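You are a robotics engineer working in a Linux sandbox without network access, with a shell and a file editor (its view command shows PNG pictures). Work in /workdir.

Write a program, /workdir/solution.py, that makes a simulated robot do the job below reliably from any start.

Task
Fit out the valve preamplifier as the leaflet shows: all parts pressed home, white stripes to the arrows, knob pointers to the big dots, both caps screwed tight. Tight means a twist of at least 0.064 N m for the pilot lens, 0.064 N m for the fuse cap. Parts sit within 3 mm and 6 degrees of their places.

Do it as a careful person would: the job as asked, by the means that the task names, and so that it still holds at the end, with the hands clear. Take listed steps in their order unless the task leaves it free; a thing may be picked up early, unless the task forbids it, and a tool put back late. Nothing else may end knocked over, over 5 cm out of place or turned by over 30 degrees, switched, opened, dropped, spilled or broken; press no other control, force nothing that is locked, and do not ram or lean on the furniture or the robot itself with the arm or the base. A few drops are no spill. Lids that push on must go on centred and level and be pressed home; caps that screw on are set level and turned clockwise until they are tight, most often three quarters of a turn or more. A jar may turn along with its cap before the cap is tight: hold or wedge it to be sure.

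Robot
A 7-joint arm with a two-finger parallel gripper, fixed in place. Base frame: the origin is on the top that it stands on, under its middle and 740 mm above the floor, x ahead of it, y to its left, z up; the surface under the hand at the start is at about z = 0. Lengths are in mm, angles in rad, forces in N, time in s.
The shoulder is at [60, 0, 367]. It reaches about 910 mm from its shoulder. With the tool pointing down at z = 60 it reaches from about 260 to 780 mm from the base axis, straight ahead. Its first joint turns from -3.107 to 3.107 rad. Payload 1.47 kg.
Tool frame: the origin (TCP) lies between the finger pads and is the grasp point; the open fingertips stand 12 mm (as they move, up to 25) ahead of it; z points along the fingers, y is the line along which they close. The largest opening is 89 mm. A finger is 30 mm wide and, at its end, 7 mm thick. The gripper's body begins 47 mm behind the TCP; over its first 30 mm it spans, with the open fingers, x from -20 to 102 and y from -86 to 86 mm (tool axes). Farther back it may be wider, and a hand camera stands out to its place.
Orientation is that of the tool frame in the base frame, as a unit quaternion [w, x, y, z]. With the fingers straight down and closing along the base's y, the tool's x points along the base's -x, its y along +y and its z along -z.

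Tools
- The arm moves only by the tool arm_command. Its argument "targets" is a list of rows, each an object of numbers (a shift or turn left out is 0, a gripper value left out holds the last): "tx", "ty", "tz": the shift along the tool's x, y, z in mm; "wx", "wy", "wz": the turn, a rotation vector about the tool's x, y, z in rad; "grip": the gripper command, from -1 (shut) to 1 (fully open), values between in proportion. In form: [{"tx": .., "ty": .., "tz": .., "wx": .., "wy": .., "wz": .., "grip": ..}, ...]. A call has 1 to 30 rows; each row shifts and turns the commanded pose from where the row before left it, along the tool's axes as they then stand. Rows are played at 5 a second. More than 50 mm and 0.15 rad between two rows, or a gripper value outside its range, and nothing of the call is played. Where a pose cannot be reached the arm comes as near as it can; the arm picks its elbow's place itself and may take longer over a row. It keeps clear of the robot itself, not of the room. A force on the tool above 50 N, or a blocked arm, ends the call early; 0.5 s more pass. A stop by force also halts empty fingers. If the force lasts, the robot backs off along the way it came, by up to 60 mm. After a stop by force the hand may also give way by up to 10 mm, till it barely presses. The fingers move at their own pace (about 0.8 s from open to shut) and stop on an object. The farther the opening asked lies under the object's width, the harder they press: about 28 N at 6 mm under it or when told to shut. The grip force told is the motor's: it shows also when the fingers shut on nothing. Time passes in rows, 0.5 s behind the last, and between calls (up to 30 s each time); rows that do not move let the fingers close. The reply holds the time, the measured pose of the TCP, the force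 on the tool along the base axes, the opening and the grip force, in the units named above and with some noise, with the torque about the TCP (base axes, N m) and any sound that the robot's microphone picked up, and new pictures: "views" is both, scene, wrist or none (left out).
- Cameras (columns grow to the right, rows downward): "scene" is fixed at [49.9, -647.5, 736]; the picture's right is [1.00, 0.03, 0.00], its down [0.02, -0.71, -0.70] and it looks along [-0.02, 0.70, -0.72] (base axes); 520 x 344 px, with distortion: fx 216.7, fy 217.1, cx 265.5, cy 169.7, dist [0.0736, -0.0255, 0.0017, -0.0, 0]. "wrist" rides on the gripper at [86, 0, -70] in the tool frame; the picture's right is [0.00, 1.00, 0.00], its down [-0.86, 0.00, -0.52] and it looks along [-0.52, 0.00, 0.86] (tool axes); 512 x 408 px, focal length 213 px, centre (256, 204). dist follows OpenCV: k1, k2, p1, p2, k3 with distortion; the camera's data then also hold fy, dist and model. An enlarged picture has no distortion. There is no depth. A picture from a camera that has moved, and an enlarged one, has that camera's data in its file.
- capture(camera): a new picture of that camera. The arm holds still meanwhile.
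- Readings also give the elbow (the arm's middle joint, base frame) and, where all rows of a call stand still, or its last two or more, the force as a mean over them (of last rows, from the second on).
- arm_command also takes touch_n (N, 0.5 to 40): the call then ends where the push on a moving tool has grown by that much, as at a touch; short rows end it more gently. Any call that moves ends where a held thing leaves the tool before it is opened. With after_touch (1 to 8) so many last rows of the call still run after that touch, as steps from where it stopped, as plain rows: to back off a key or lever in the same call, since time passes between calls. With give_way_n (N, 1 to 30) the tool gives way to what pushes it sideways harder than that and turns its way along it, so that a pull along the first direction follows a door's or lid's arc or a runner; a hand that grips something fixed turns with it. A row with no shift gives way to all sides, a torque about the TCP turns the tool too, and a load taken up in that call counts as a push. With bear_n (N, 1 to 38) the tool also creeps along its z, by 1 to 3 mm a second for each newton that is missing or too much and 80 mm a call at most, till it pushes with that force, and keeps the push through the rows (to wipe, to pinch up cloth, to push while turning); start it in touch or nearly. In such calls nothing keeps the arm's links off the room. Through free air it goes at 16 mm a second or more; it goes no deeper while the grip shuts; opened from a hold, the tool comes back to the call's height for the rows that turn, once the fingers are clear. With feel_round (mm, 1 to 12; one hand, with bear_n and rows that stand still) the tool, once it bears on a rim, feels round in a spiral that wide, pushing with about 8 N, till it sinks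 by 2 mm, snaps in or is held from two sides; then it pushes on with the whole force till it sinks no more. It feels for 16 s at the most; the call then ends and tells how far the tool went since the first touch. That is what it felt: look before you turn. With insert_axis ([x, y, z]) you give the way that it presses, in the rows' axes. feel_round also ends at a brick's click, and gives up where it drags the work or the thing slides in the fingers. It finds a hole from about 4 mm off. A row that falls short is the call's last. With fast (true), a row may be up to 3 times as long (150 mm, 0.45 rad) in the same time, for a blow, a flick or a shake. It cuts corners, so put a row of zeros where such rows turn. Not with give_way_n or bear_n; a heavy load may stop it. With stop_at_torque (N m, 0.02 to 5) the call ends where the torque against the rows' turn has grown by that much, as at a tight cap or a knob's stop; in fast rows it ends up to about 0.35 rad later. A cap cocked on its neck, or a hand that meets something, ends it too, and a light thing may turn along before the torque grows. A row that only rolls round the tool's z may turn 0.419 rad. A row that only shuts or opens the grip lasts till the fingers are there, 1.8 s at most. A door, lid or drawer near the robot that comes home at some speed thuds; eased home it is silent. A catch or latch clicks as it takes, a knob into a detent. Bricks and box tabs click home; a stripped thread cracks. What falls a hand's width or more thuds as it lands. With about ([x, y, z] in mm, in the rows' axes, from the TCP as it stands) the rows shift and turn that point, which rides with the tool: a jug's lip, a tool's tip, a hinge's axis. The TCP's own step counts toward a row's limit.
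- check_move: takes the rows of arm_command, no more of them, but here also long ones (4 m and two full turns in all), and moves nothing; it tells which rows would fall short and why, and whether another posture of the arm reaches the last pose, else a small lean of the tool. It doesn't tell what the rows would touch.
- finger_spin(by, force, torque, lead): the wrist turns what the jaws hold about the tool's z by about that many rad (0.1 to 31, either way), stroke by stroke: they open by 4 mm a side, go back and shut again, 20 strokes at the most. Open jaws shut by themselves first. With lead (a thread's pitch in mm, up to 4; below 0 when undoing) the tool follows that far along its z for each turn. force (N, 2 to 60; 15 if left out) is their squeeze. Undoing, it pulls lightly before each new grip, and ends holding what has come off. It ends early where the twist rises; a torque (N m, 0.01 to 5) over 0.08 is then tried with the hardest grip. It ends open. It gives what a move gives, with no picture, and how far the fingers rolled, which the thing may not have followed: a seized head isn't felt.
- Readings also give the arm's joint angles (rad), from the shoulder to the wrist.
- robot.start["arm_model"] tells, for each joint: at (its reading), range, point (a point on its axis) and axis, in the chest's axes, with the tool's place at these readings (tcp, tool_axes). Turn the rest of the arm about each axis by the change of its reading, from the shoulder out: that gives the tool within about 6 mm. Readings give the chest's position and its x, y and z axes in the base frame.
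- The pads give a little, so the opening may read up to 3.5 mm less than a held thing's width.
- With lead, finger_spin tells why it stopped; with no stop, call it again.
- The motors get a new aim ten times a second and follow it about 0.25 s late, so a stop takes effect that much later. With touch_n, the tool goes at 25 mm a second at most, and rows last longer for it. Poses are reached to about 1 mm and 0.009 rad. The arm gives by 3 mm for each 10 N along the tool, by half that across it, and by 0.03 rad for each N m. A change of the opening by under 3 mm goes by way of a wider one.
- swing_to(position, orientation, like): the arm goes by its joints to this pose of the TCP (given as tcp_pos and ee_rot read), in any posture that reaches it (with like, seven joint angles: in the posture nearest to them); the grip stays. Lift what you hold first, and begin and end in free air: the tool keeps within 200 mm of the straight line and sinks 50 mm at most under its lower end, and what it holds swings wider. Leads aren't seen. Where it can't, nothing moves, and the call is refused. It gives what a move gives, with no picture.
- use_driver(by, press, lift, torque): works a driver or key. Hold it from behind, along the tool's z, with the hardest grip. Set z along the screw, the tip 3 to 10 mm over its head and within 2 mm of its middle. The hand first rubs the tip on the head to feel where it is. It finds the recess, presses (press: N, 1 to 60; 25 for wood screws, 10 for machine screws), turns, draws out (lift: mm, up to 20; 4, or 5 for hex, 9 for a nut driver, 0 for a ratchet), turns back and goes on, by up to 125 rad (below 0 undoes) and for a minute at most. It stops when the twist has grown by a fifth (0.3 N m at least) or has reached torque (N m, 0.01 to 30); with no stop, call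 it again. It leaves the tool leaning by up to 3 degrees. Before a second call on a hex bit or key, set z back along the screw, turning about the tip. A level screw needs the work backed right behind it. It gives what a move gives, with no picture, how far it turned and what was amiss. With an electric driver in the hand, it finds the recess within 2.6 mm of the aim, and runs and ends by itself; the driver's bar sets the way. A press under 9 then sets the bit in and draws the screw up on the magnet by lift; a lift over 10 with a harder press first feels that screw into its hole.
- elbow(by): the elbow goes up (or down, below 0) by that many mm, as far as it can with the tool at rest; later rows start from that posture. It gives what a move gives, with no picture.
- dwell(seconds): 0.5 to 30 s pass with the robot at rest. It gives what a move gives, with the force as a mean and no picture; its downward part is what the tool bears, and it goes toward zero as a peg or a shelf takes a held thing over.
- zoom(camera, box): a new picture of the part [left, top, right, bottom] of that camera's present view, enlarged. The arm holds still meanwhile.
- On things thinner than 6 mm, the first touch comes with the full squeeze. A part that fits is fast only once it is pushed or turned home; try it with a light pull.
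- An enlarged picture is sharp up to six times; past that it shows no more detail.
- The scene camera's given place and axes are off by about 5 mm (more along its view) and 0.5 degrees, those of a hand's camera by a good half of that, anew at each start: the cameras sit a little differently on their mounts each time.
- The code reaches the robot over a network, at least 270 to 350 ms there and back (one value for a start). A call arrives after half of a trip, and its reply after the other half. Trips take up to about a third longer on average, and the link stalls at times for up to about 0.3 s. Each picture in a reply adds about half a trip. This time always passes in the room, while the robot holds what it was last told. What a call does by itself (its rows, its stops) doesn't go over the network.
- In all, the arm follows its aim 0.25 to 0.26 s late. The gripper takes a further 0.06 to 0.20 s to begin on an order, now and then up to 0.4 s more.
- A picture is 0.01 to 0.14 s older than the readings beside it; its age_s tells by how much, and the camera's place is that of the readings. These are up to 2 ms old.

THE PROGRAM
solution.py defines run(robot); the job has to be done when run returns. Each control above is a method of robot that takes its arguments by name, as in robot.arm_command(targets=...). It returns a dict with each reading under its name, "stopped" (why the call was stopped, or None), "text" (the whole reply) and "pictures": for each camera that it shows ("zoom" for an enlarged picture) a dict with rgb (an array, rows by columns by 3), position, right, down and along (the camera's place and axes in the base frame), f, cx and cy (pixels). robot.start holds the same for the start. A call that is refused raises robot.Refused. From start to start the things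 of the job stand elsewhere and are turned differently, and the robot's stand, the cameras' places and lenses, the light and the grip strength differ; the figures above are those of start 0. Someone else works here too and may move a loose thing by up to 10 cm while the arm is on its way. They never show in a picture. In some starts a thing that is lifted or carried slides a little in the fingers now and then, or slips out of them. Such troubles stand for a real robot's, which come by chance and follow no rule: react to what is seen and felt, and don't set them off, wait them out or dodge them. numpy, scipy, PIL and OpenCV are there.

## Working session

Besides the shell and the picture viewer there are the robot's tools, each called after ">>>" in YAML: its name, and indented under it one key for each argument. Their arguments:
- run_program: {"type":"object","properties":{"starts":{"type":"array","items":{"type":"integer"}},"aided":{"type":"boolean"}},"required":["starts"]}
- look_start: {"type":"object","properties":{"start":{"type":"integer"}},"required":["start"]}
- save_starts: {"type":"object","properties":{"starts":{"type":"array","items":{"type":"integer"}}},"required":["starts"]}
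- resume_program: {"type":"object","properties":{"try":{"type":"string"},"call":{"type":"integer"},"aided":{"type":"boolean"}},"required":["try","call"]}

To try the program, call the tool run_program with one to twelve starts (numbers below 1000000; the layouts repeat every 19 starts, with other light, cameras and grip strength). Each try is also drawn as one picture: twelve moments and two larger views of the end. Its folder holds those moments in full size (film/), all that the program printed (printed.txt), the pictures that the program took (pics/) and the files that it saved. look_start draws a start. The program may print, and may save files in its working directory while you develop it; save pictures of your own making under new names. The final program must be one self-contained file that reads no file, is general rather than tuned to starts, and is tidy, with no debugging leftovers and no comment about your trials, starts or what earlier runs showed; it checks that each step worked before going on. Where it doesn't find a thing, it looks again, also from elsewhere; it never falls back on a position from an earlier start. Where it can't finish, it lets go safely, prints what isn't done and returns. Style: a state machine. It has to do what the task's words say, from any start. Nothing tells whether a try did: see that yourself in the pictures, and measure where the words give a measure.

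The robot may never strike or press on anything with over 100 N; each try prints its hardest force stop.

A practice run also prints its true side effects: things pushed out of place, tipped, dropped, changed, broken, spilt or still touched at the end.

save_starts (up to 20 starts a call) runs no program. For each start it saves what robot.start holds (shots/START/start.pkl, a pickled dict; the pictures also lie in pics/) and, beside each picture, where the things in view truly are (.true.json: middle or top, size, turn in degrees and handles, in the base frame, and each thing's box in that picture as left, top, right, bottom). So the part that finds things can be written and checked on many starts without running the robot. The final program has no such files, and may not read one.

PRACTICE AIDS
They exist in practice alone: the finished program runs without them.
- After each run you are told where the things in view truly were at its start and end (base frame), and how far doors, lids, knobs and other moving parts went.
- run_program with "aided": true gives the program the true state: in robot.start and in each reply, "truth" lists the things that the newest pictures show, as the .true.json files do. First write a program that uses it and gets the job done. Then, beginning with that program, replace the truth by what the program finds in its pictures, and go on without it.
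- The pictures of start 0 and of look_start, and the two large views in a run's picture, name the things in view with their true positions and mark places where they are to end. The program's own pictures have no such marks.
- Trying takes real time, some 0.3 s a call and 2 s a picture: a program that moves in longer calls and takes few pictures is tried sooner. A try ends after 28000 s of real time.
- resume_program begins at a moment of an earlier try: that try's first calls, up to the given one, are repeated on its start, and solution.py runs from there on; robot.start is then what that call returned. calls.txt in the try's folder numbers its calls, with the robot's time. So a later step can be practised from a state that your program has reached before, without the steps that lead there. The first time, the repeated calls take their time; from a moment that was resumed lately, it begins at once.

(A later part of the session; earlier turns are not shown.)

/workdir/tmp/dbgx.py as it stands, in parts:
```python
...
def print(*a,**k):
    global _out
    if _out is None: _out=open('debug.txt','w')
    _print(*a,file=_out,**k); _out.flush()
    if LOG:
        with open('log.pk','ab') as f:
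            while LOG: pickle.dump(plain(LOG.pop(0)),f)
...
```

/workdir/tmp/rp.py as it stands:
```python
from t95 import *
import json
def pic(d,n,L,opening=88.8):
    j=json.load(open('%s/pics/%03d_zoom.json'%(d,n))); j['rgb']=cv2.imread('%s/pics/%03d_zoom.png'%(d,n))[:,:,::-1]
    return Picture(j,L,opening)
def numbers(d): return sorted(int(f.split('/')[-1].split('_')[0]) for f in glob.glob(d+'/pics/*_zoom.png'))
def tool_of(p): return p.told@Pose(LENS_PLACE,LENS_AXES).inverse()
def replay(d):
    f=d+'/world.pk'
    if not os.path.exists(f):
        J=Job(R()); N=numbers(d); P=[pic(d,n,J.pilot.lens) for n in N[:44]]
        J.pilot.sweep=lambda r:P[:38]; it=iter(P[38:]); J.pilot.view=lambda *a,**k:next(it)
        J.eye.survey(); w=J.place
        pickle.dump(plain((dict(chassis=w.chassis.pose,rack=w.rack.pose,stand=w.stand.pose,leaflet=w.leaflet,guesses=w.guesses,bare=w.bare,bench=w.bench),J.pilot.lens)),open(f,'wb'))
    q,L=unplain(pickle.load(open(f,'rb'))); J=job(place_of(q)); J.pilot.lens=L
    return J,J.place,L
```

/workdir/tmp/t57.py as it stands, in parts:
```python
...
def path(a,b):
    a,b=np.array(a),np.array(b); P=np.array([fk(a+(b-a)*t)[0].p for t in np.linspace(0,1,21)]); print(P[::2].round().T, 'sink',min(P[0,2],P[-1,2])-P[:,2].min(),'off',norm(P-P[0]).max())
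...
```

>>> run_program:
  starts: [361,362,363,364,366,367,369,371,375,379]

```text
start 361: the program ran to its end; ended at 1819 s after 1043 calls; force stops 0; side effects: none; picture: runs/037_start361/film.png
truly, at the start (base frame, mm): preamplifier chassis middle [437.0, 162.0, 56.0], turned 137.0 degrees; short glass valve middle [801.0, 371.0, 15.0], turned -37.0 degrees; short glass valve middle [491.0, 317.0, 15.0], turned 47.0 degrees; short glass valve middle [712.0, 89.0, 39.0], turned 74.0 degrees; tall glass valve middle [854.0, 274.0, 19.0], turned 178.0 degrees; tall glass valve middle [795.0, 200.0, 18.0], turned 0.0 degrees; rectifier glass valve middle [649.0, 70.0, 47.0], turned -49.0 degrees; input transformer middle [741.0, 426.0, 18.0], turned -50.0 degrees; output transformer middle [439.0, 375.0, 35.0], turned 67.0 degrees; valve shield middle [576.0, -30.0, 43.0], turned -89.0 degrees; valve shield middle [309.0, -283.0, 43.0], turned -78.0 degrees; valve shield middle [67.0, -170.0, 43.0], turned -156.0 degrees; pointer knob middle [413.0, -121.0, 10.0], turned 43.0 degrees; pointer knob middle [327.0, -31.0, 10.0], turned 176.0 degrees; pointer knob middle [335.0, -218.0, 10.0], turned -42.0 degrees; pointer knob middle [421.0, -188.0, 10.0], turned 96.0 degrees
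truly, at the end (base frame, mm): preamplifier chassis middle [437.0, 162.0, 56.0], turned 137.0 degrees; tall glass valve middle [434.0, 70.0, 109.0], turned 137.0 degrees; tall glass valve middle [484.0, 24.0, 109.0], turned 137.0 degrees; rectifier glass valve middle [384.0, 116.0, 103.0], turned 139.0 degrees; input transformer middle [527.0, 71.0, 91.0], turned 137.0 degrees; output transformer middle [339.0, 244.0, 91.0], turned 137.0 degrees; valve shield middle [433.0, 158.0, 97.0], turned 5.0 degrees; valve shield middle [480.0, 114.0, 97.0], turned -166.0 degrees; valve shield middle [386.0, 201.0, 97.0], turned -2.0 degrees; pointer knob middle [541.0, 156.0, 66.0], turned 137.0 degrees; pointer knob middle [501.0, 192.0, 66.0], turned 138.0 degrees; pointer knob middle [462.0, 229.0, 66.0], turned 137.0 degrees; pointer knob middle [422.0, 266.0, 66.0], turned 137.0 degrees; pilot lens middle [581.0, 119.0, 74.0], turned -179.0 degrees; fuse cap middle [382.0, 302.0, 78.0], turned -144.0 degrees; valve block middle [669.0, 287.0, 10.0], turned -135.0 degrees
All parts are fitted.

start 362: the program ran to its end; ended at 1306 s after 764 calls; force stops 0; side effects: none; picture: runs/037_start362/film.png
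truly, at the start (base frame, mm): preamplifier chassis middle [275.0, 390.0, 56.0], turned -90.0 degrees; short glass valve middle [135.0, 799.0, 39.0], turned -99.0 degrees; short glass valve middle [79.0, 652.0, 39.0], turned -76.0 degrees; short glass valve middle [434.0, 677.0, 39.0], turned 20.0 degrees; tall glass valve middle [90.0, 556.0, 19.0], turned -13.0 degrees; tall glass valve middle [111.0, 483.0, 19.0], turned 116.0 degrees; rectifier glass valve middle [401.0, 600.0, 47.0], turned -83.0 degrees; input transformer middle [259.0, 604.0, 41.0], turned -61.0 degrees; output transformer middle [101.0, 360.0, 35.0], turned -119.0 degrees; valve shield middle [429.0, 371.0, 43.0], turned -111.0 degrees; valve shield middle [231.0, 118.0, 43.0], turned -34.0 degrees; valve shield middle [318.0, 173.0, 43.0], turned 156.0 degrees; pointer knob middle [307.0, 88.0, 10.0], turned -135.0 degrees; pointer knob middle [411.0, -47.0, 10.0], turned 77.0 degrees; pointer knob middle [432.0, 165.0, 10.0], turned -25.0 degrees; pointer knob middle [280.0, -67.0, 10.0], turned 97.0 degrees
truly, at the end (base frame, mm): preamplifier chassis middle [275.0, 390.0, 56.0], turned -90.0 degrees; short glass valve middle [281.0, 390.0, 95.0], turned -89.0 degrees; short glass valve middle [281.0, 454.0, 95.0], turned -89.0 degrees; short glass valve middle [281.0, 326.0, 95.0], turned -89.0 degrees; tall glass valve middle [345.0, 450.0, 109.0], turned -89.0 degrees; tall glass valve middle [345.0, 518.0, 109.0], turned -92.0 degrees; rectifier glass valve middle [345.0, 382.0, 103.0], turned -90.0 degrees; input transformer middle [281.0, 518.0, 91.0], turned -89.0 degrees; output transformer middle [281.0, 262.0, 91.0], turned -91.0 degrees; valve shield middle [281.0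, 326.0, 97.0], turned -95.0 degrees; valve shield middle [281.0, 454.0, 97.0], turned -84.0 degrees; valve shield middle [281.0, 390.0, 97.0], turned 58.0 degrees; pointer knob middle [209.0, 471.0, 66.0], turned -91.0 degrees; pointer knob middle [209.0, 417.0, 66.0], turned -89.0 degrees; pointer knob middle [209.0, 363.0, 66.0], turned -89.0 degrees; pointer knob middle [209.0, 309.0, 66.0], turned -90.0 degrees
All parts are fitted.

start 363: the program ran to its end; ended at 2818 s after 1564 calls; force stops 0; side effects: none; picture: runs/037_start363/film.png
truly, at the start (base frame, mm): preamplifier chassis middle [255.0, 355.0, 56.0], turned -92.0 degrees; short glass valve middle [151.0, 684.0, 39.0], turned -158.0 degrees; short glass valve middle [441.0, 584.0, 39.0], turned -23.0 degrees; short glass valve middle [102.0, 485.0, 39.0], turned 177.0 degrees; tall glass valve middle [447.0, 499.0, 19.0], turned -176.0 degrees; tall glass valve middle [112.0, 587.0, 19.0], turned -46.0 degrees; rectifier glass valve middle [-1.0, 579.0, 47.0], turned 149.0 degrees; input transformer middle [485.0, 654.0, 35.0], turned -73.0 degrees; output transformer middle [470.0, 719.0, 35.0], turned -148.0 degrees; valve shield middle [422.0, 395.0, 43.0], turned -165.0 degrees; valve shield middle [389.0, 14.0, 43.0], turned -49.0 degrees; valve shield middle [524.0, 9.0, 43.0], turned 132.0 degrees; pointer knob middle [326.0, -69.0, 10.0], turned 81.0 degrees; pointer knob middle [46.0, 383.0, 10.0], turned -14.0 degrees; pointer knob middle [345.0, 148.0, 10.0], turned 49.0 degrees; pointer knob middle [393.0, 275.0, 10.0], turned 85.0 degrees
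truly, at the end (base frame, mm): preamplifier chassis middle [265.0, 354.0, 56.0], turned -89.0 degrees; short glass valve middle [271.0, 354.0, 95.0], turned -89.0 degrees; short glass valve middle [272.0, 290.0, 95.0], turned -90.0 degrees; short glass valve middle [271.0, 418.0, 95.0], turned -88.0 degrees; tall glass valve middle [334.0, 483.0, 109.0], turned -91.0 degrees; tall glass valve middle [335.0, 415.0, 109.0], turned -91.0 degrees; rectifier glass valve middle [335.0, 347.0, 103.0], turned -88.0 degrees; input transformer middle [270.0, 482.0, 91.0], turned -89.0 degrees; output transformer middle [272.0, 226.0, 91.0], turned -89.0 degrees; valve shield middle [271.0, 354.0, 97.0], turned 146.0 degrees; valve shield middle [271.0, 418.0, 97.0], turned -27.0 degrees; valve shield middle [272.0, 290.0, 97.0], turned 158.0 degrees; pointer knob middle [200.0, 273.0, 66.0], turned -89.0 degrees; pointer knob middle [199.0, 327.0, 66.0], turned -90.0 degrees; pointer knob middle [199.0, 381.0, 66.0], turned -90.0 degrees; pointer knob middle [198.0, 435.0, 66.0], turned -90.0 degrees
carry: the arm was stopped on its way: stopped in row 19: the held thing left the tool; the commanded pose is now the measured one
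put: the shield did not go in
put: the shield did not go in
put: the shield did not go in
put: the shield did not go in
put: the shield did not go in
put: the shield did not go in
put: the shield did not go in
put: the shield did not go in
put: the shield did not go in
put: the shield did not go in
put: the shield did not go in
put: the shield did not go in
carry: the arm was stopped on its way: stopped in row 17: the held thing left the tool; the commanded pose is now the measured one
the gain knob does not sit right
All parts are fitted.

start 364: the program ran to its end; ended at 1382 s after 795 calls; force stops 0; side effects: none; picture: runs/037_start364/film.png
truly, at the start (base frame, mm): preamplifier chassis middle [488.0, -177.0, 56.0], turned 180.0 degrees; cartridge fuse middle [274.0, 33.0, 16.0], turned -7.0 degrees; short glass valve middle [802.0, 8.0, 39.0], turned -166.0 degrees; short glass valve middle [692.0, 94.0, 39.0], turned 151.0 degrees; short glass valve middle [830.0, -249.0, 45.0], turned -17.0 degrees; tall glass valve middle [806.0, -339.0, 19.0], turned 100.0 degrees; tall glass valve middle [502.0, -334.0, 19.0], turned 67.0 degrees; rectifier glass valve middle [877.0, -42.0, 47.0], turned -114.0 degrees; input transformer middle [611.0, -337.0, 35.0], turned 133.0 degrees; output transformer middle [621.0, 75.0, 35.0], turned -109.0 degrees; valve shield middle [222.0, -235.0, 43.0], turned -164.0 degrees; valve shield middle [358.0, -334.0, 43.0], turned -142.0 degrees; valve shield middle [228.0, -465.0, 43.0], turned -89.0 degrees; pointer knob middle [165.0, -77.0, 10.0], turned 57.0 degrees; pointer knob middle [359.0, -23.0, 10.0], turned 63.0 degrees; pointer knob middle [493.0, 49.0, 10.0], turned -137.0 degrees
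truly, at the end (base frame, mm): preamplifier chassis middle [488.0, -176.0, 56.0], turned -180.0 degrees; short glass valve middle [488.0, -182.0, 95.0], turned -180.0 degrees; short glass valve middle [424.0, -182.0, 95.0], turned -180.0 degrees; tall glass valve middle [548.0, -246.0, 109.0], turned -180.0 degrees; tall glass valve middle [616.0, -246.0, 109.0], turned -179.0 degrees; rectifier glass valve middle [480.0, -246.0, 103.0], turned -179.0 degrees; input transformer middle [616.0, -182.0, 91.0], turned 177.0 degrees; output transformer middle [360.0, -183.0, 91.0], turned -180.0 degrees; valve shield middle [552.0, -182.0, 97.0], turned 155.0 degrees; valve shield middle [488.0, -182.0, 97.0], turned -59.0 degrees; valve shield middle [424.0, -182.0, 97.0], turned 130.0 degrees; pointer knob middle [569.0, -110.0, 66.0], turned 179.0 degrees; pointer knob middle [461.0, -110.0, 66.0], turned -180.0 degrees; pointer knob middle [515.0, -110.0, 66.0], turned 179.0 degrees; pointer knob middle [407.0, -111.0, 66.0], turned 177.0 degrees; pilot lens middle [623.0, -110.0, 74.0], turned 90.0 degrees
the left pre valve does not sit right
All parts are fitted.

start 366: the program ran to its end; ended at 2229 s after 916 calls; force stops 0; side effects: none; picture: runs/037_start366/film.png
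truly, at the start (base frame, mm): preamplifier chassis middle [390.0, -275.0, 56.0], turned 180.0 degrees; short glass valve middle [791.0, -371.0, 39.0], turned 142.0 degrees; short glass valve middle [464.0, -116.0, 39.0], turned -165.0 degrees; short glass valve middle [580.0, -95.0, 39.0], turned -106.0 degrees; tall glass valve middle [636.0, -484.0, 18.0], turned 33.0 degrees; tall glass valve middle [429.0, -449.0, 19.0], turned 83.0 degrees; rectifier glass valve middle [726.0, -490.0, 16.0], turned -108.0 degrees; input transformer middle [383.0, -88.0, 35.0], turned -14.0 degrees; output transformer middle [572.0, -24.0, 35.0], turned -155.0 degrees; valve shield middle [97.0, -516.0, 43.0], turned -69.0 degrees; valve shield middle [108.0, -380.0, 43.0], turned -7.0 degrees; valve shield middle [23.0, -187.0, 43.0], turned -125.0 degrees; pointer knob middle [182.0, -363.0, 10.0], turned -119.0 degrees; pointer knob middle [318.0, -103.0, 10.0], turned -34.0 degrees; pointer knob middle [312.0, -445.0, 10.0], turned 180.0 degrees; pointer knob middle [11.0, -253.0, 10.0], turned -36.0 degrees
truly, at the end (base frame, mm): preamplifier chassis middle [390.0, -275.0, 56.0], turned -180.0 degrees; short glass valve middle [791.0, -371.0, 39.0], turned 142.0 degrees; short glass valve middle [464.0, -116.0, 39.0], turned -165.0 degrees; short glass valve middle [580.0, -95.0, 39.0], turned -106.0 degrees; tall glass valve middle [518.0, -345.0, 109.0], turned -180.0 degrees; tall glass valve middle [446.0, -465.0, 19.0], turned -88.0 degrees; rectifier glass valve middle [382.0, -345.0, 103.0], turned 179.0 degrees; input transformer middle [383.0, -88.0, 35.0], turned -14.0 degrees; output transformer middle [572.0, -24.0, 35.0], turned -155.0 degrees;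 valve shield middle [97.0, -516.0, 43.0], turned -69.0 degrees; valve shield middle [108.0, -380.0, 43.0], turned -7.0 degrees; valve shield middle [23.0, -187.0, 43.0], turned -125.0 degrees; pointer knob middle [182.0, -363.0, 10.0], turned -119.0 degrees; pointer knob middle [318.0, -103.0, 10.0], turned -34.0 degrees; pointer knob middle [312.0, -445.0, 10.0], turned 180.0 degrees; pointer knob middle [11.0, -253.0, 10.0], turned -36.0 degrees
carry: the arm was stopped on its way: stopped in row 9: the held thing left the tool; the commanded pose is now the measured one
Not done: right power valve, left pre valve, middle pre valve, right pre valve, left shield, middle shield, right shield, input transformer, output transformer, gain knob, bass knob, treble knob, level knob, bulb, fuse, pilot lens, fuse cap

start 367: the program ran to its end; ended at 3103 s after 1766 calls; force stops 0; side effects: none; picture: runs/037_start367/film.png
truly, at the start (base frame, mm): preamplifier chassis middle [208.0, 288.0, 56.0], turned -3.0 degrees; short glass valve middle [128.0, 435.0, 39.0], turned 152.0 degrees; short glass valve middle [194.0, 690.0, 39.0], turned 56.0 degrees; short glass valve middle [18.0, 617.0, 39.0], turned 60.0 degrees; tall glass valve middle [397.0, 663.0, 19.0], turned -170.0 degrees; tall glass valve middle [370.0, 734.0, 20.0], turned -36.0 degrees; rectifier glass valve middle [275.0, 435.0, 47.0], turned 137.0 degrees; input transformer middle [426.0, 383.0, 35.0], turned -68.0 degrees; output transformer middle [105.0, 548.0, 35.0], turned 132.0 degrees; valve shield middle [389.0, 76.0, 43.0], turned -140.0 degrees; valve shield middle [422.0, 148.0, 43.0], turned 156.0 degrees; valve shield middle [258.0, 126.0, 43.0],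 turned -26.0 degrees; pointer knob middle [430.0, 291.0, 10.0], turned -84.0 degrees; pointer knob middle [399.0, -55.0, 10.0], turned -154.0 degrees; pointer knob middle [416.0, 220.0, 10.0], turned -80.0 degrees; pointer knob middle [480.0, -65.0, 10.0], turned 179.0 degrees
truly, at the end (base frame, mm): preamplifier chassis middle [201.0, 326.0, 56.0], turned -7.0 degrees; short glass valve middle [265.0, 324.0, 96.0], turned -9.0 degrees; short glass valve middle [202.0, 332.0, 95.0], turned -8.0 degrees; tall glass valve middle [83.0, 411.0, 109.0], turned -5.0 degrees; tall glass valve middle [150.0, 403.0, 109.0], turned -6.0 degrees; rectifier glass valve middle [218.0, 394.0, 103.0], turned -7.0 degrees; input transformer middle [75.0, 347.0, 91.0], turned -9.0 degrees; output transformer middle [329.0, 316.0, 91.0], turned -6.0 degrees; valve shield middle [202.0, 332.0, 97.0], turned 134.0 degrees; valve shield middle [265.0, 324.0, 97.0], turned 103.0 degrees; valve shield middle [138.0, 339.0, 97.0], turned -49.0 degrees; pointer knob middle [274.0, 250.0, 66.0], turned -7.0 degrees; pointer knob middle [166.0, 264.0, 66.0], turned -7.0 degrees; pointer knob middle [220.0, 257.0, 66.0], turned -7.0 degrees; pointer knob middle [113.0, 270.0, 66.0], turned -7.0 degrees; pilot bulb middle [59.0, 277.0, 68.0], turned -128.0 degrees
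the right power valve does not sit right
the right power valve does not sit right
Not done: pilot lens

start 369: the program ran to its end; ended at 2024 s after 1112 calls; force stops 0; side effects: none; picture: runs/037_start369/film.png
truly, at the start (base frame, mm): preamplifier chassis middle [462.0, -146.0, 56.0], turned -135.0 degrees; short glass valve middle [445.0, 183.0, 39.0], turned -122.0 degrees; short glass valve middle [167.0, 209.0, 18.0], turned 54.0 degrees; short glass valve middle [278.0, -98.0, 39.0], turned 118.0 degrees; tall glass valve middle [352.0, 3.0, 19.0], turned 100.0 degrees; tall glass valve middle [209.0, -10.0, 19.0], turned -171.0 degrees; rectifier glass valve middle [249.0, -213.0, 47.0], turned -133.0 degrees; input transformer middle [366.0, 236.0, 35.0], turned 129.0 degrees; output transformer middle [399.0, 43.0, 35.0], turned 146.0 degrees; valve shield middle [796.0, -231.0, 43.0], turned 19.0 degrees; valve shield middle [699.0, -412.0, 43.0], turned 118.0 degrees; valve shield middle [673.0, -146.0, 43.0], turned -10.0 degrees; pointer knob middle [603.0, -195.0, 10.0], turned 124.0 degrees; pointer knob middle [742.0, -194.0, 10.0], turned 81.0 degrees; pointer knob middle [722.0, -94.0, 10.0], turned -123.0 degrees; pointer knob middle [621.0, -267.0, 10.0], turned -112.0 degrees
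truly, at the end (base frame, mm): preamplifier chassis middle [461.0, -146.0, 56.0], turned -135.0 degrees; short glass valve middle [511.0, -105.0, 95.0], turned -134.0 degrees; short glass valve middle [421.0, -196.0, 95.0], turned -137.0 degrees; short glass valve middle [466.0, -150.0, 95.0], turned -135.0 degrees; tall glass valve middle [553.0, -153.0, 109.0], turned -134.0 degrees; tall glass valve middle [601.0, -105.0, 109.0], turned -135.0 degrees; rectifier glass valve middle [505.0, -201.0, 103.0], turned -136.0 degrees; input transformer middle [556.0, -60.0, 91.0], turned -132.0 degrees; output transformer middle [375.0, -241.0, 91.0], turned -135.0 degrees; valve shield middle [466.0, -150.0, 97.0], turned 134.0 degrees; valve shield middle [421.0, -196.0, 97.0], turned -56.0 degrees; valve shield middle [511.0, -105.0, 97.0], turned -110.0 degrees; pointer knob middle [472.0, -42.0, 66.0], turned -135.0 degrees; pointer knob middle [396.0, -119.0, 66.0], turned -135.0 degrees; pointer knob middle [434.0, -80.0, 66.0], turned -135.0 degrees; pointer knob middle [358.0, -157.0, 66.0], turned -135.0 degrees
carry: the arm was stopped on its way: stopped in row 3: the held thing left the tool; the commanded pose is now the measured one
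carry: the arm was stopped on its way: stopped in row 7: the held thing left the tool; the commanded pose is now the measured one
the level knob does not sit right
All parts are fitted.

start 371: the program ran to its end; ended at 1991 s after 1193 calls; force stops 0; side effects: none; picture: runs/037_start371/film.png
truly, at the start (base frame, mm): preamplifier chassis middle [386.0, 128.0, 56.0], turned -43.0 degrees; short glass valve middle [763.0, 120.0, 39.0], turned -107.0 degrees; short glass valve middle [636.0, 108.0, 39.0], turned -110.0 degrees; short glass valve middle [435.0, 470.0, 39.0], turned 146.0 degrees; tall glass valve middle [688.0, 281.0, 59.0], turned -155.0 degrees; tall glass valve middle [751.0, 250.0, 19.0], turned 120.0 degrees; rectifier glass valve middle [473.0, 364.0, 47.0], turned -86.0 degrees; input transformer middle [497.0, 222.0, 35.0], turned -54.0 degrees; output transformer middle [376.0, 411.0, 35.0], turned 74.0 degrees; valve shield middle [259.0, -168.0, 43.0], turned -72.0 degrees; valve shield middle [283.0, -311.0, 43.0], turned 52.0 degrees; valve shield middle [144.0, -312.0, 43.0], turned -179.0 degrees; pointer knob middle [479.0, -70.0, 10.0], turned -71.0 degrees; pointer knob middle [414.0, -124.0, 10.0], turned -154.0 degrees; pointer knob middle [355.0, -75.0, 10.0], turned -108.0 degrees; pointer knob middle [339.0, -145.0, 10.0], turned -47.0 degrees
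truly, at the end (base frame, mm): preamplifier chassis middle [386.0, 128.0, 56.0], turned -43.0 degrees; short glass valve middle [436.0, 88.0, 95.0], turned -43.0 degrees; short glass valve middle [390.0, 132.0, 95.0], turned -44.0 degrees; tall glass valve middle [390.0, 220.0, 109.0], turned -43.0 degrees; tall glass valve middle [340.0, 266.0, 109.0], turned -43.0 degrees; rectifier glass valve middle [439.0, 173.0, 103.0], turned -42.0 degrees; input transformer middle [296.0, 220.0, 91.0], turned -41.0 degrees; output transformer middle [483.0, 44.0, 91.0], turned -44.0 degrees; valve shield middle [390.0, 132.0, 97.0], turned 61.0 degrees; valve shield middle [343.0, 175.0, 98.0], turned 9.0 degrees; valve shield middle [436.0, 88.0, 97.0], turned -41.0 degrees; pointer knob middle [399.0, 24.0, 66.0], turned -43.0 degrees; pointer knob middle [360.0, 61.0, 66.0], turned -39.0 degrees; pointer knob middle [321.0, 98.0, 66.0], turned -43.0 degrees; pointer knob middle [281.0, 135.0, 67.0], turned -46.0 degrees; pilot lens middle [242.0, 172.0, 74.0], turned -84.0 degrees
carry: the arm was stopped on its way: stopped in row 8: the held thing left the tool; the commanded pose is now the measured one
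carry: the arm was stopped on its way: stopped in row 13: the held thing left the tool; the commanded pose is now the measured one
carry: the arm was stopped on its way: stopped in row 12: the held thing left the tool; the commanded pose is now the measured one
the treble knob does not sit right
All parts are fitted.

start 375: the program ran to its end; ended at 1429 s after 795 calls; force stops 0; side effects: none; picture: runs/037_start375/film.png
truly, at the start (base frame, mm): preamplifier chassis middle [275.0, 390.0, 56.0], turned -90.0 degrees; short glass valve middle [48.0, 720.0, 39.0], turned 147.0 degrees; short glass valve middle [122.0, 387.0, 39.0], turned 45.0 degrees; short glass valve middle [114.0, 745.0, 39.0], turned -109.0 degrees; tall glass valve middle [433.0, 630.0, 19.0], turned 147.0 degrees; tall glass valve middle [92.0, 464.0, 19.0], turned 94.0 degrees; rectifier glass valve middle [109.0, 617.0, 47.0], turned -55.0 degrees; input transformer middle [270.0, 615.0, 41.0], turned -60.0 degrees; output transformer middle [427.0, 342.0, 35.0], turned 87.0 degrees; valve shield middle [293.0, 113.0, 43.0], turned 133.0 degrees; valve shield middle [534.0, 50.0, 43.0], turned 147.0 degrees; valve shield middle [466.0, 20.0, 43.0], turned -96.0 degrees; pointer knob middle [282.0, 2.0, 10.0], turned 167.0 degrees; pointer knob middle [359.0, 37.0, 10.0], turned 72.0 degrees; pointer knob middle [356.0, -55.0, 10.0], turned 110.0 degrees; pointer knob middle [384.0, 96.0, 10.0], turned 50.0 degrees
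truly, at the end (base frame, mm): preamplifier chassis middle [275.0, 390.0, 56.0], turned -90.0 degrees; short glass valve middle [281.0, 454.0, 95.0], turned -90.0 degrees; short glass valve middle [281.0, 326.0, 95.0], turned -88.0 degrees; tall glass valve middle [344.0, 518.0, 109.0], turned -90.0 degrees; tall glass valve middle [345.0, 450.0, 109.0], turned -91.0 degrees; rectifier glass valve middle [345.0, 382.0, 103.0], turned -90.0 degrees; input transformer middle [280.0, 518.0, 91.0], turned -89.0 degrees; output transformer middle [281.0, 262.0, 91.0], turned -88.0 degrees; valve shield middle [281.0, 454.0, 97.0], turned 77.0 degrees; valve shield middle [281.0, 390.0, 97.0], turned 112.0 degrees; valve shield middle [281.0, 326.0, 97.0], turned -89.0 degrees; pointer knob middle [209.0, 309.0, 66.0], turned -90.0 degrees; pointer knob middle [209.0, 417.0, 66.0], turned -90.0 degrees; pointer knob middle [209.0, 363.0, 66.0], turned -91.0 degrees; pointer knob middle [209.0, 471.0, 66.0], turned -89.0 degrees; pilot lens middle [208.0, 525.0, 74.0], turned 155.0 degrees
All parts are fitted.

start 379: the program ran to its end; ended at 1637 s after 967 calls; force stops 0; side effects: none; picture: runs/037_start379/film.png
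truly, at the start (base frame, mm): preamplifier chassis middle [415.0, 163.0, 56.0], turned -44.0 degrees; short glass valve middle [800.0, 306.0, 19.0], turned -48.0 degrees; short glass valve middle [538.0, 356.0, 39.0], turned 13.0 degrees; short glass valve middle [676.0, 373.0, 39.0], turned 26.0 degrees; tall glass valve middle [726.0, 141.0, 19.0], turned -61.0 degrees; tall glass valve middle [639.0, 160.0, 59.0], turned -95.0 degrees; rectifier glass valve middle [804.0, 195.0, 16.0], turned 45.0 degrees; input transformer middle [479.0, 397.0, 35.0], turned -31.0 degrees; output transformer middle [585.0, 299.0, 41.0], turned -150.0 degrees; valve shield middle [326.0, 8.0, 43.0], turned 136.0 degrees; valve shield middle [177.0, -249.0, 43.0], turned 139.0 degrees; valve shield middle [194.0, -108.0, 43.0], turned -58.0 degrees; pointer knob middle [351.0, -47.0, 10.0], turned 172.0 degrees; pointer knob middle [283.0, -149.0, 10.0], turned -43.0 degrees; pointer knob middle [531.0, -42.0, 10.0], turned 177.0 degrees; pointer knob middle [293.0, -216.0, 10.0], turned 141.0 degrees
truly, at the end (base frame, mm): preamplifier chassis middle [415.0, 162.0, 56.0], turned -44.0 degrees; short glass valve middle [465.0, 122.0, 95.0], turned -46.0 degrees; tall glass valve middle [371.0, 302.0, 109.0], turned -45.0 degrees; tall glass valve middle [420.0, 255.0, 109.0], turned -43.0 degrees; rectifier glass valve middle [469.0, 207.0, 103.0], turned -44.0 degrees; input transformer middle [327.0, 255.0, 91.0], turned -43.0 degrees; output transformer middle [512.0, 78.0, 91.0], turned -44.0 degrees; valve shield middle [373.0, 211.0, 97.0], turned 117.0 degrees; valve shield middle [465.0, 122.0, 97.0], turned -129.0 degrees; valve shield middle [419.0, 167.0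, 97.0], turned -97.0 degrees; pointer knob middle [428.0, 59.0, 66.0], turned -45.0 degrees; pointer knob middle [389.0, 96.0, 66.0], turned -44.0 degrees; pointer knob middle [350.0, 134.0, 66.0], turned -44.0 degrees; pointer knob middle [311.0, 171.0, 66.0], turned -45.0 degrees; pilot lens middle [272.0, 208.0, 74.0], turned -86.0 degrees; fuse cap middle [467.0, 21.0, 78.0], turned 121.0 degrees
All parts are fitted.
```

```bash
cd /workdir; export OMP_NUM_THREADS=1; (python3 -c "
import sys; sys.path.insert(0,'tmp')
from rp import *
replay('runs/037_start366')" & python3 -c "
import sys; sys.path.insert(0,'tmp')
from rp import *
replay('runs/037_start367')"; wait) ; python3 - <<'E'
import itertools
for s,a in ((366,95),(367,1500)):
    L=[l.split() for l in open('runs/037_start%d/calls.txt'%s)]
    L=[l for l in L if l[0].isdigit() and int(l[0])>a]
    ab={'zoom':'z','arm_command':'a','check_move':'c','swing_to':'S','finger_spin':'F'}
    print(s,' '.join(('[%s]'%l[0] if int(l[0])%50==0 else '')+ab.get(l[3],l[3]) for l in L).replace(' ',''))
E
tail -3 runs/037_start366/calls.txt
```

```text
366 aaaa[100]aaaaaazaaaaaaacazcazcazaScazcazcazaaaaaaaazazaaaaa[150]aaaacazcazcazcazaScazcazaaaaaaaazazaaaaaaaaaaacazc[200]azcazcazcazaaaaaaaazazaaaaaazcazcazcazcazaaaaaaaaa[250]aaScazcazcazcazcazcazcazcazaSaScazcazcazcazcazaSaS[300]cazcazcazcazcazaSaScazcazcazaaaaaaaaaazaaaaaacazca[350]zcazaaaaaaaaazazaaaaaaaaaaaazaScazcazcazcazcazcaza[400]SaScazcazcazcazcazaSaScazcazcazcazcazaSaScazcazcaz[450]cazcazaSaScazcazcazcazcazaSaScazcazcazcazcazaSaSca[500]zcazcazcazcazaSaScazcazcazcazcazaSaScazcazcazcazca[550]zaSaScazcazcazcazcazaSaScazcazcazcazcazaSaScazcazc[600]azcazcazaSaScazcazcazcazcazaSaScazcazcazcazcazaSaS[650]cazcazcazcazcazaSaScazcazcazcazcazaSaScazcazcazcaz[700]cazaSaScazcazcazcazcazaSaScazcazcazcazcazaSaScazca[750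]zcazcazcazaSaScazcazcazcazcazaSaScazcazcazcazcazaS[800]aScazcazcazcazcazaSaScazcazcazcazcazaSaScazcazcazc[850]azcazaSaScazcazcazcazcazaSaScazcazcazcazcazaSaScaz[900]cazcazcazcazaSaSa
367 aScaaaaaaaacazcazaSaSaScaaaaaaaacazcazaSaSaScaaaa[1550]aaaaaScazcazaSaScaSaaaaaaaaaaScazcazaSaScaSaaaaaaa[1600]aaaScazcazaSaScaSaaaaaaaaaaScazcazaSaScaSaaaaaaaaa[1650]aScazcazaSaScaSaaaaaaaaaaScazcazaSaScaSaaaaaaaaaaS[1700]cazcazaSaScazcazaSaSaScazcazaSaScazcazaSaSaScazcaz[1750]aSaScazcazaSaSaSa
914 2226.2 s arm_command
915 2227.3 s swing_to
916 2228.4 s arm_command
```

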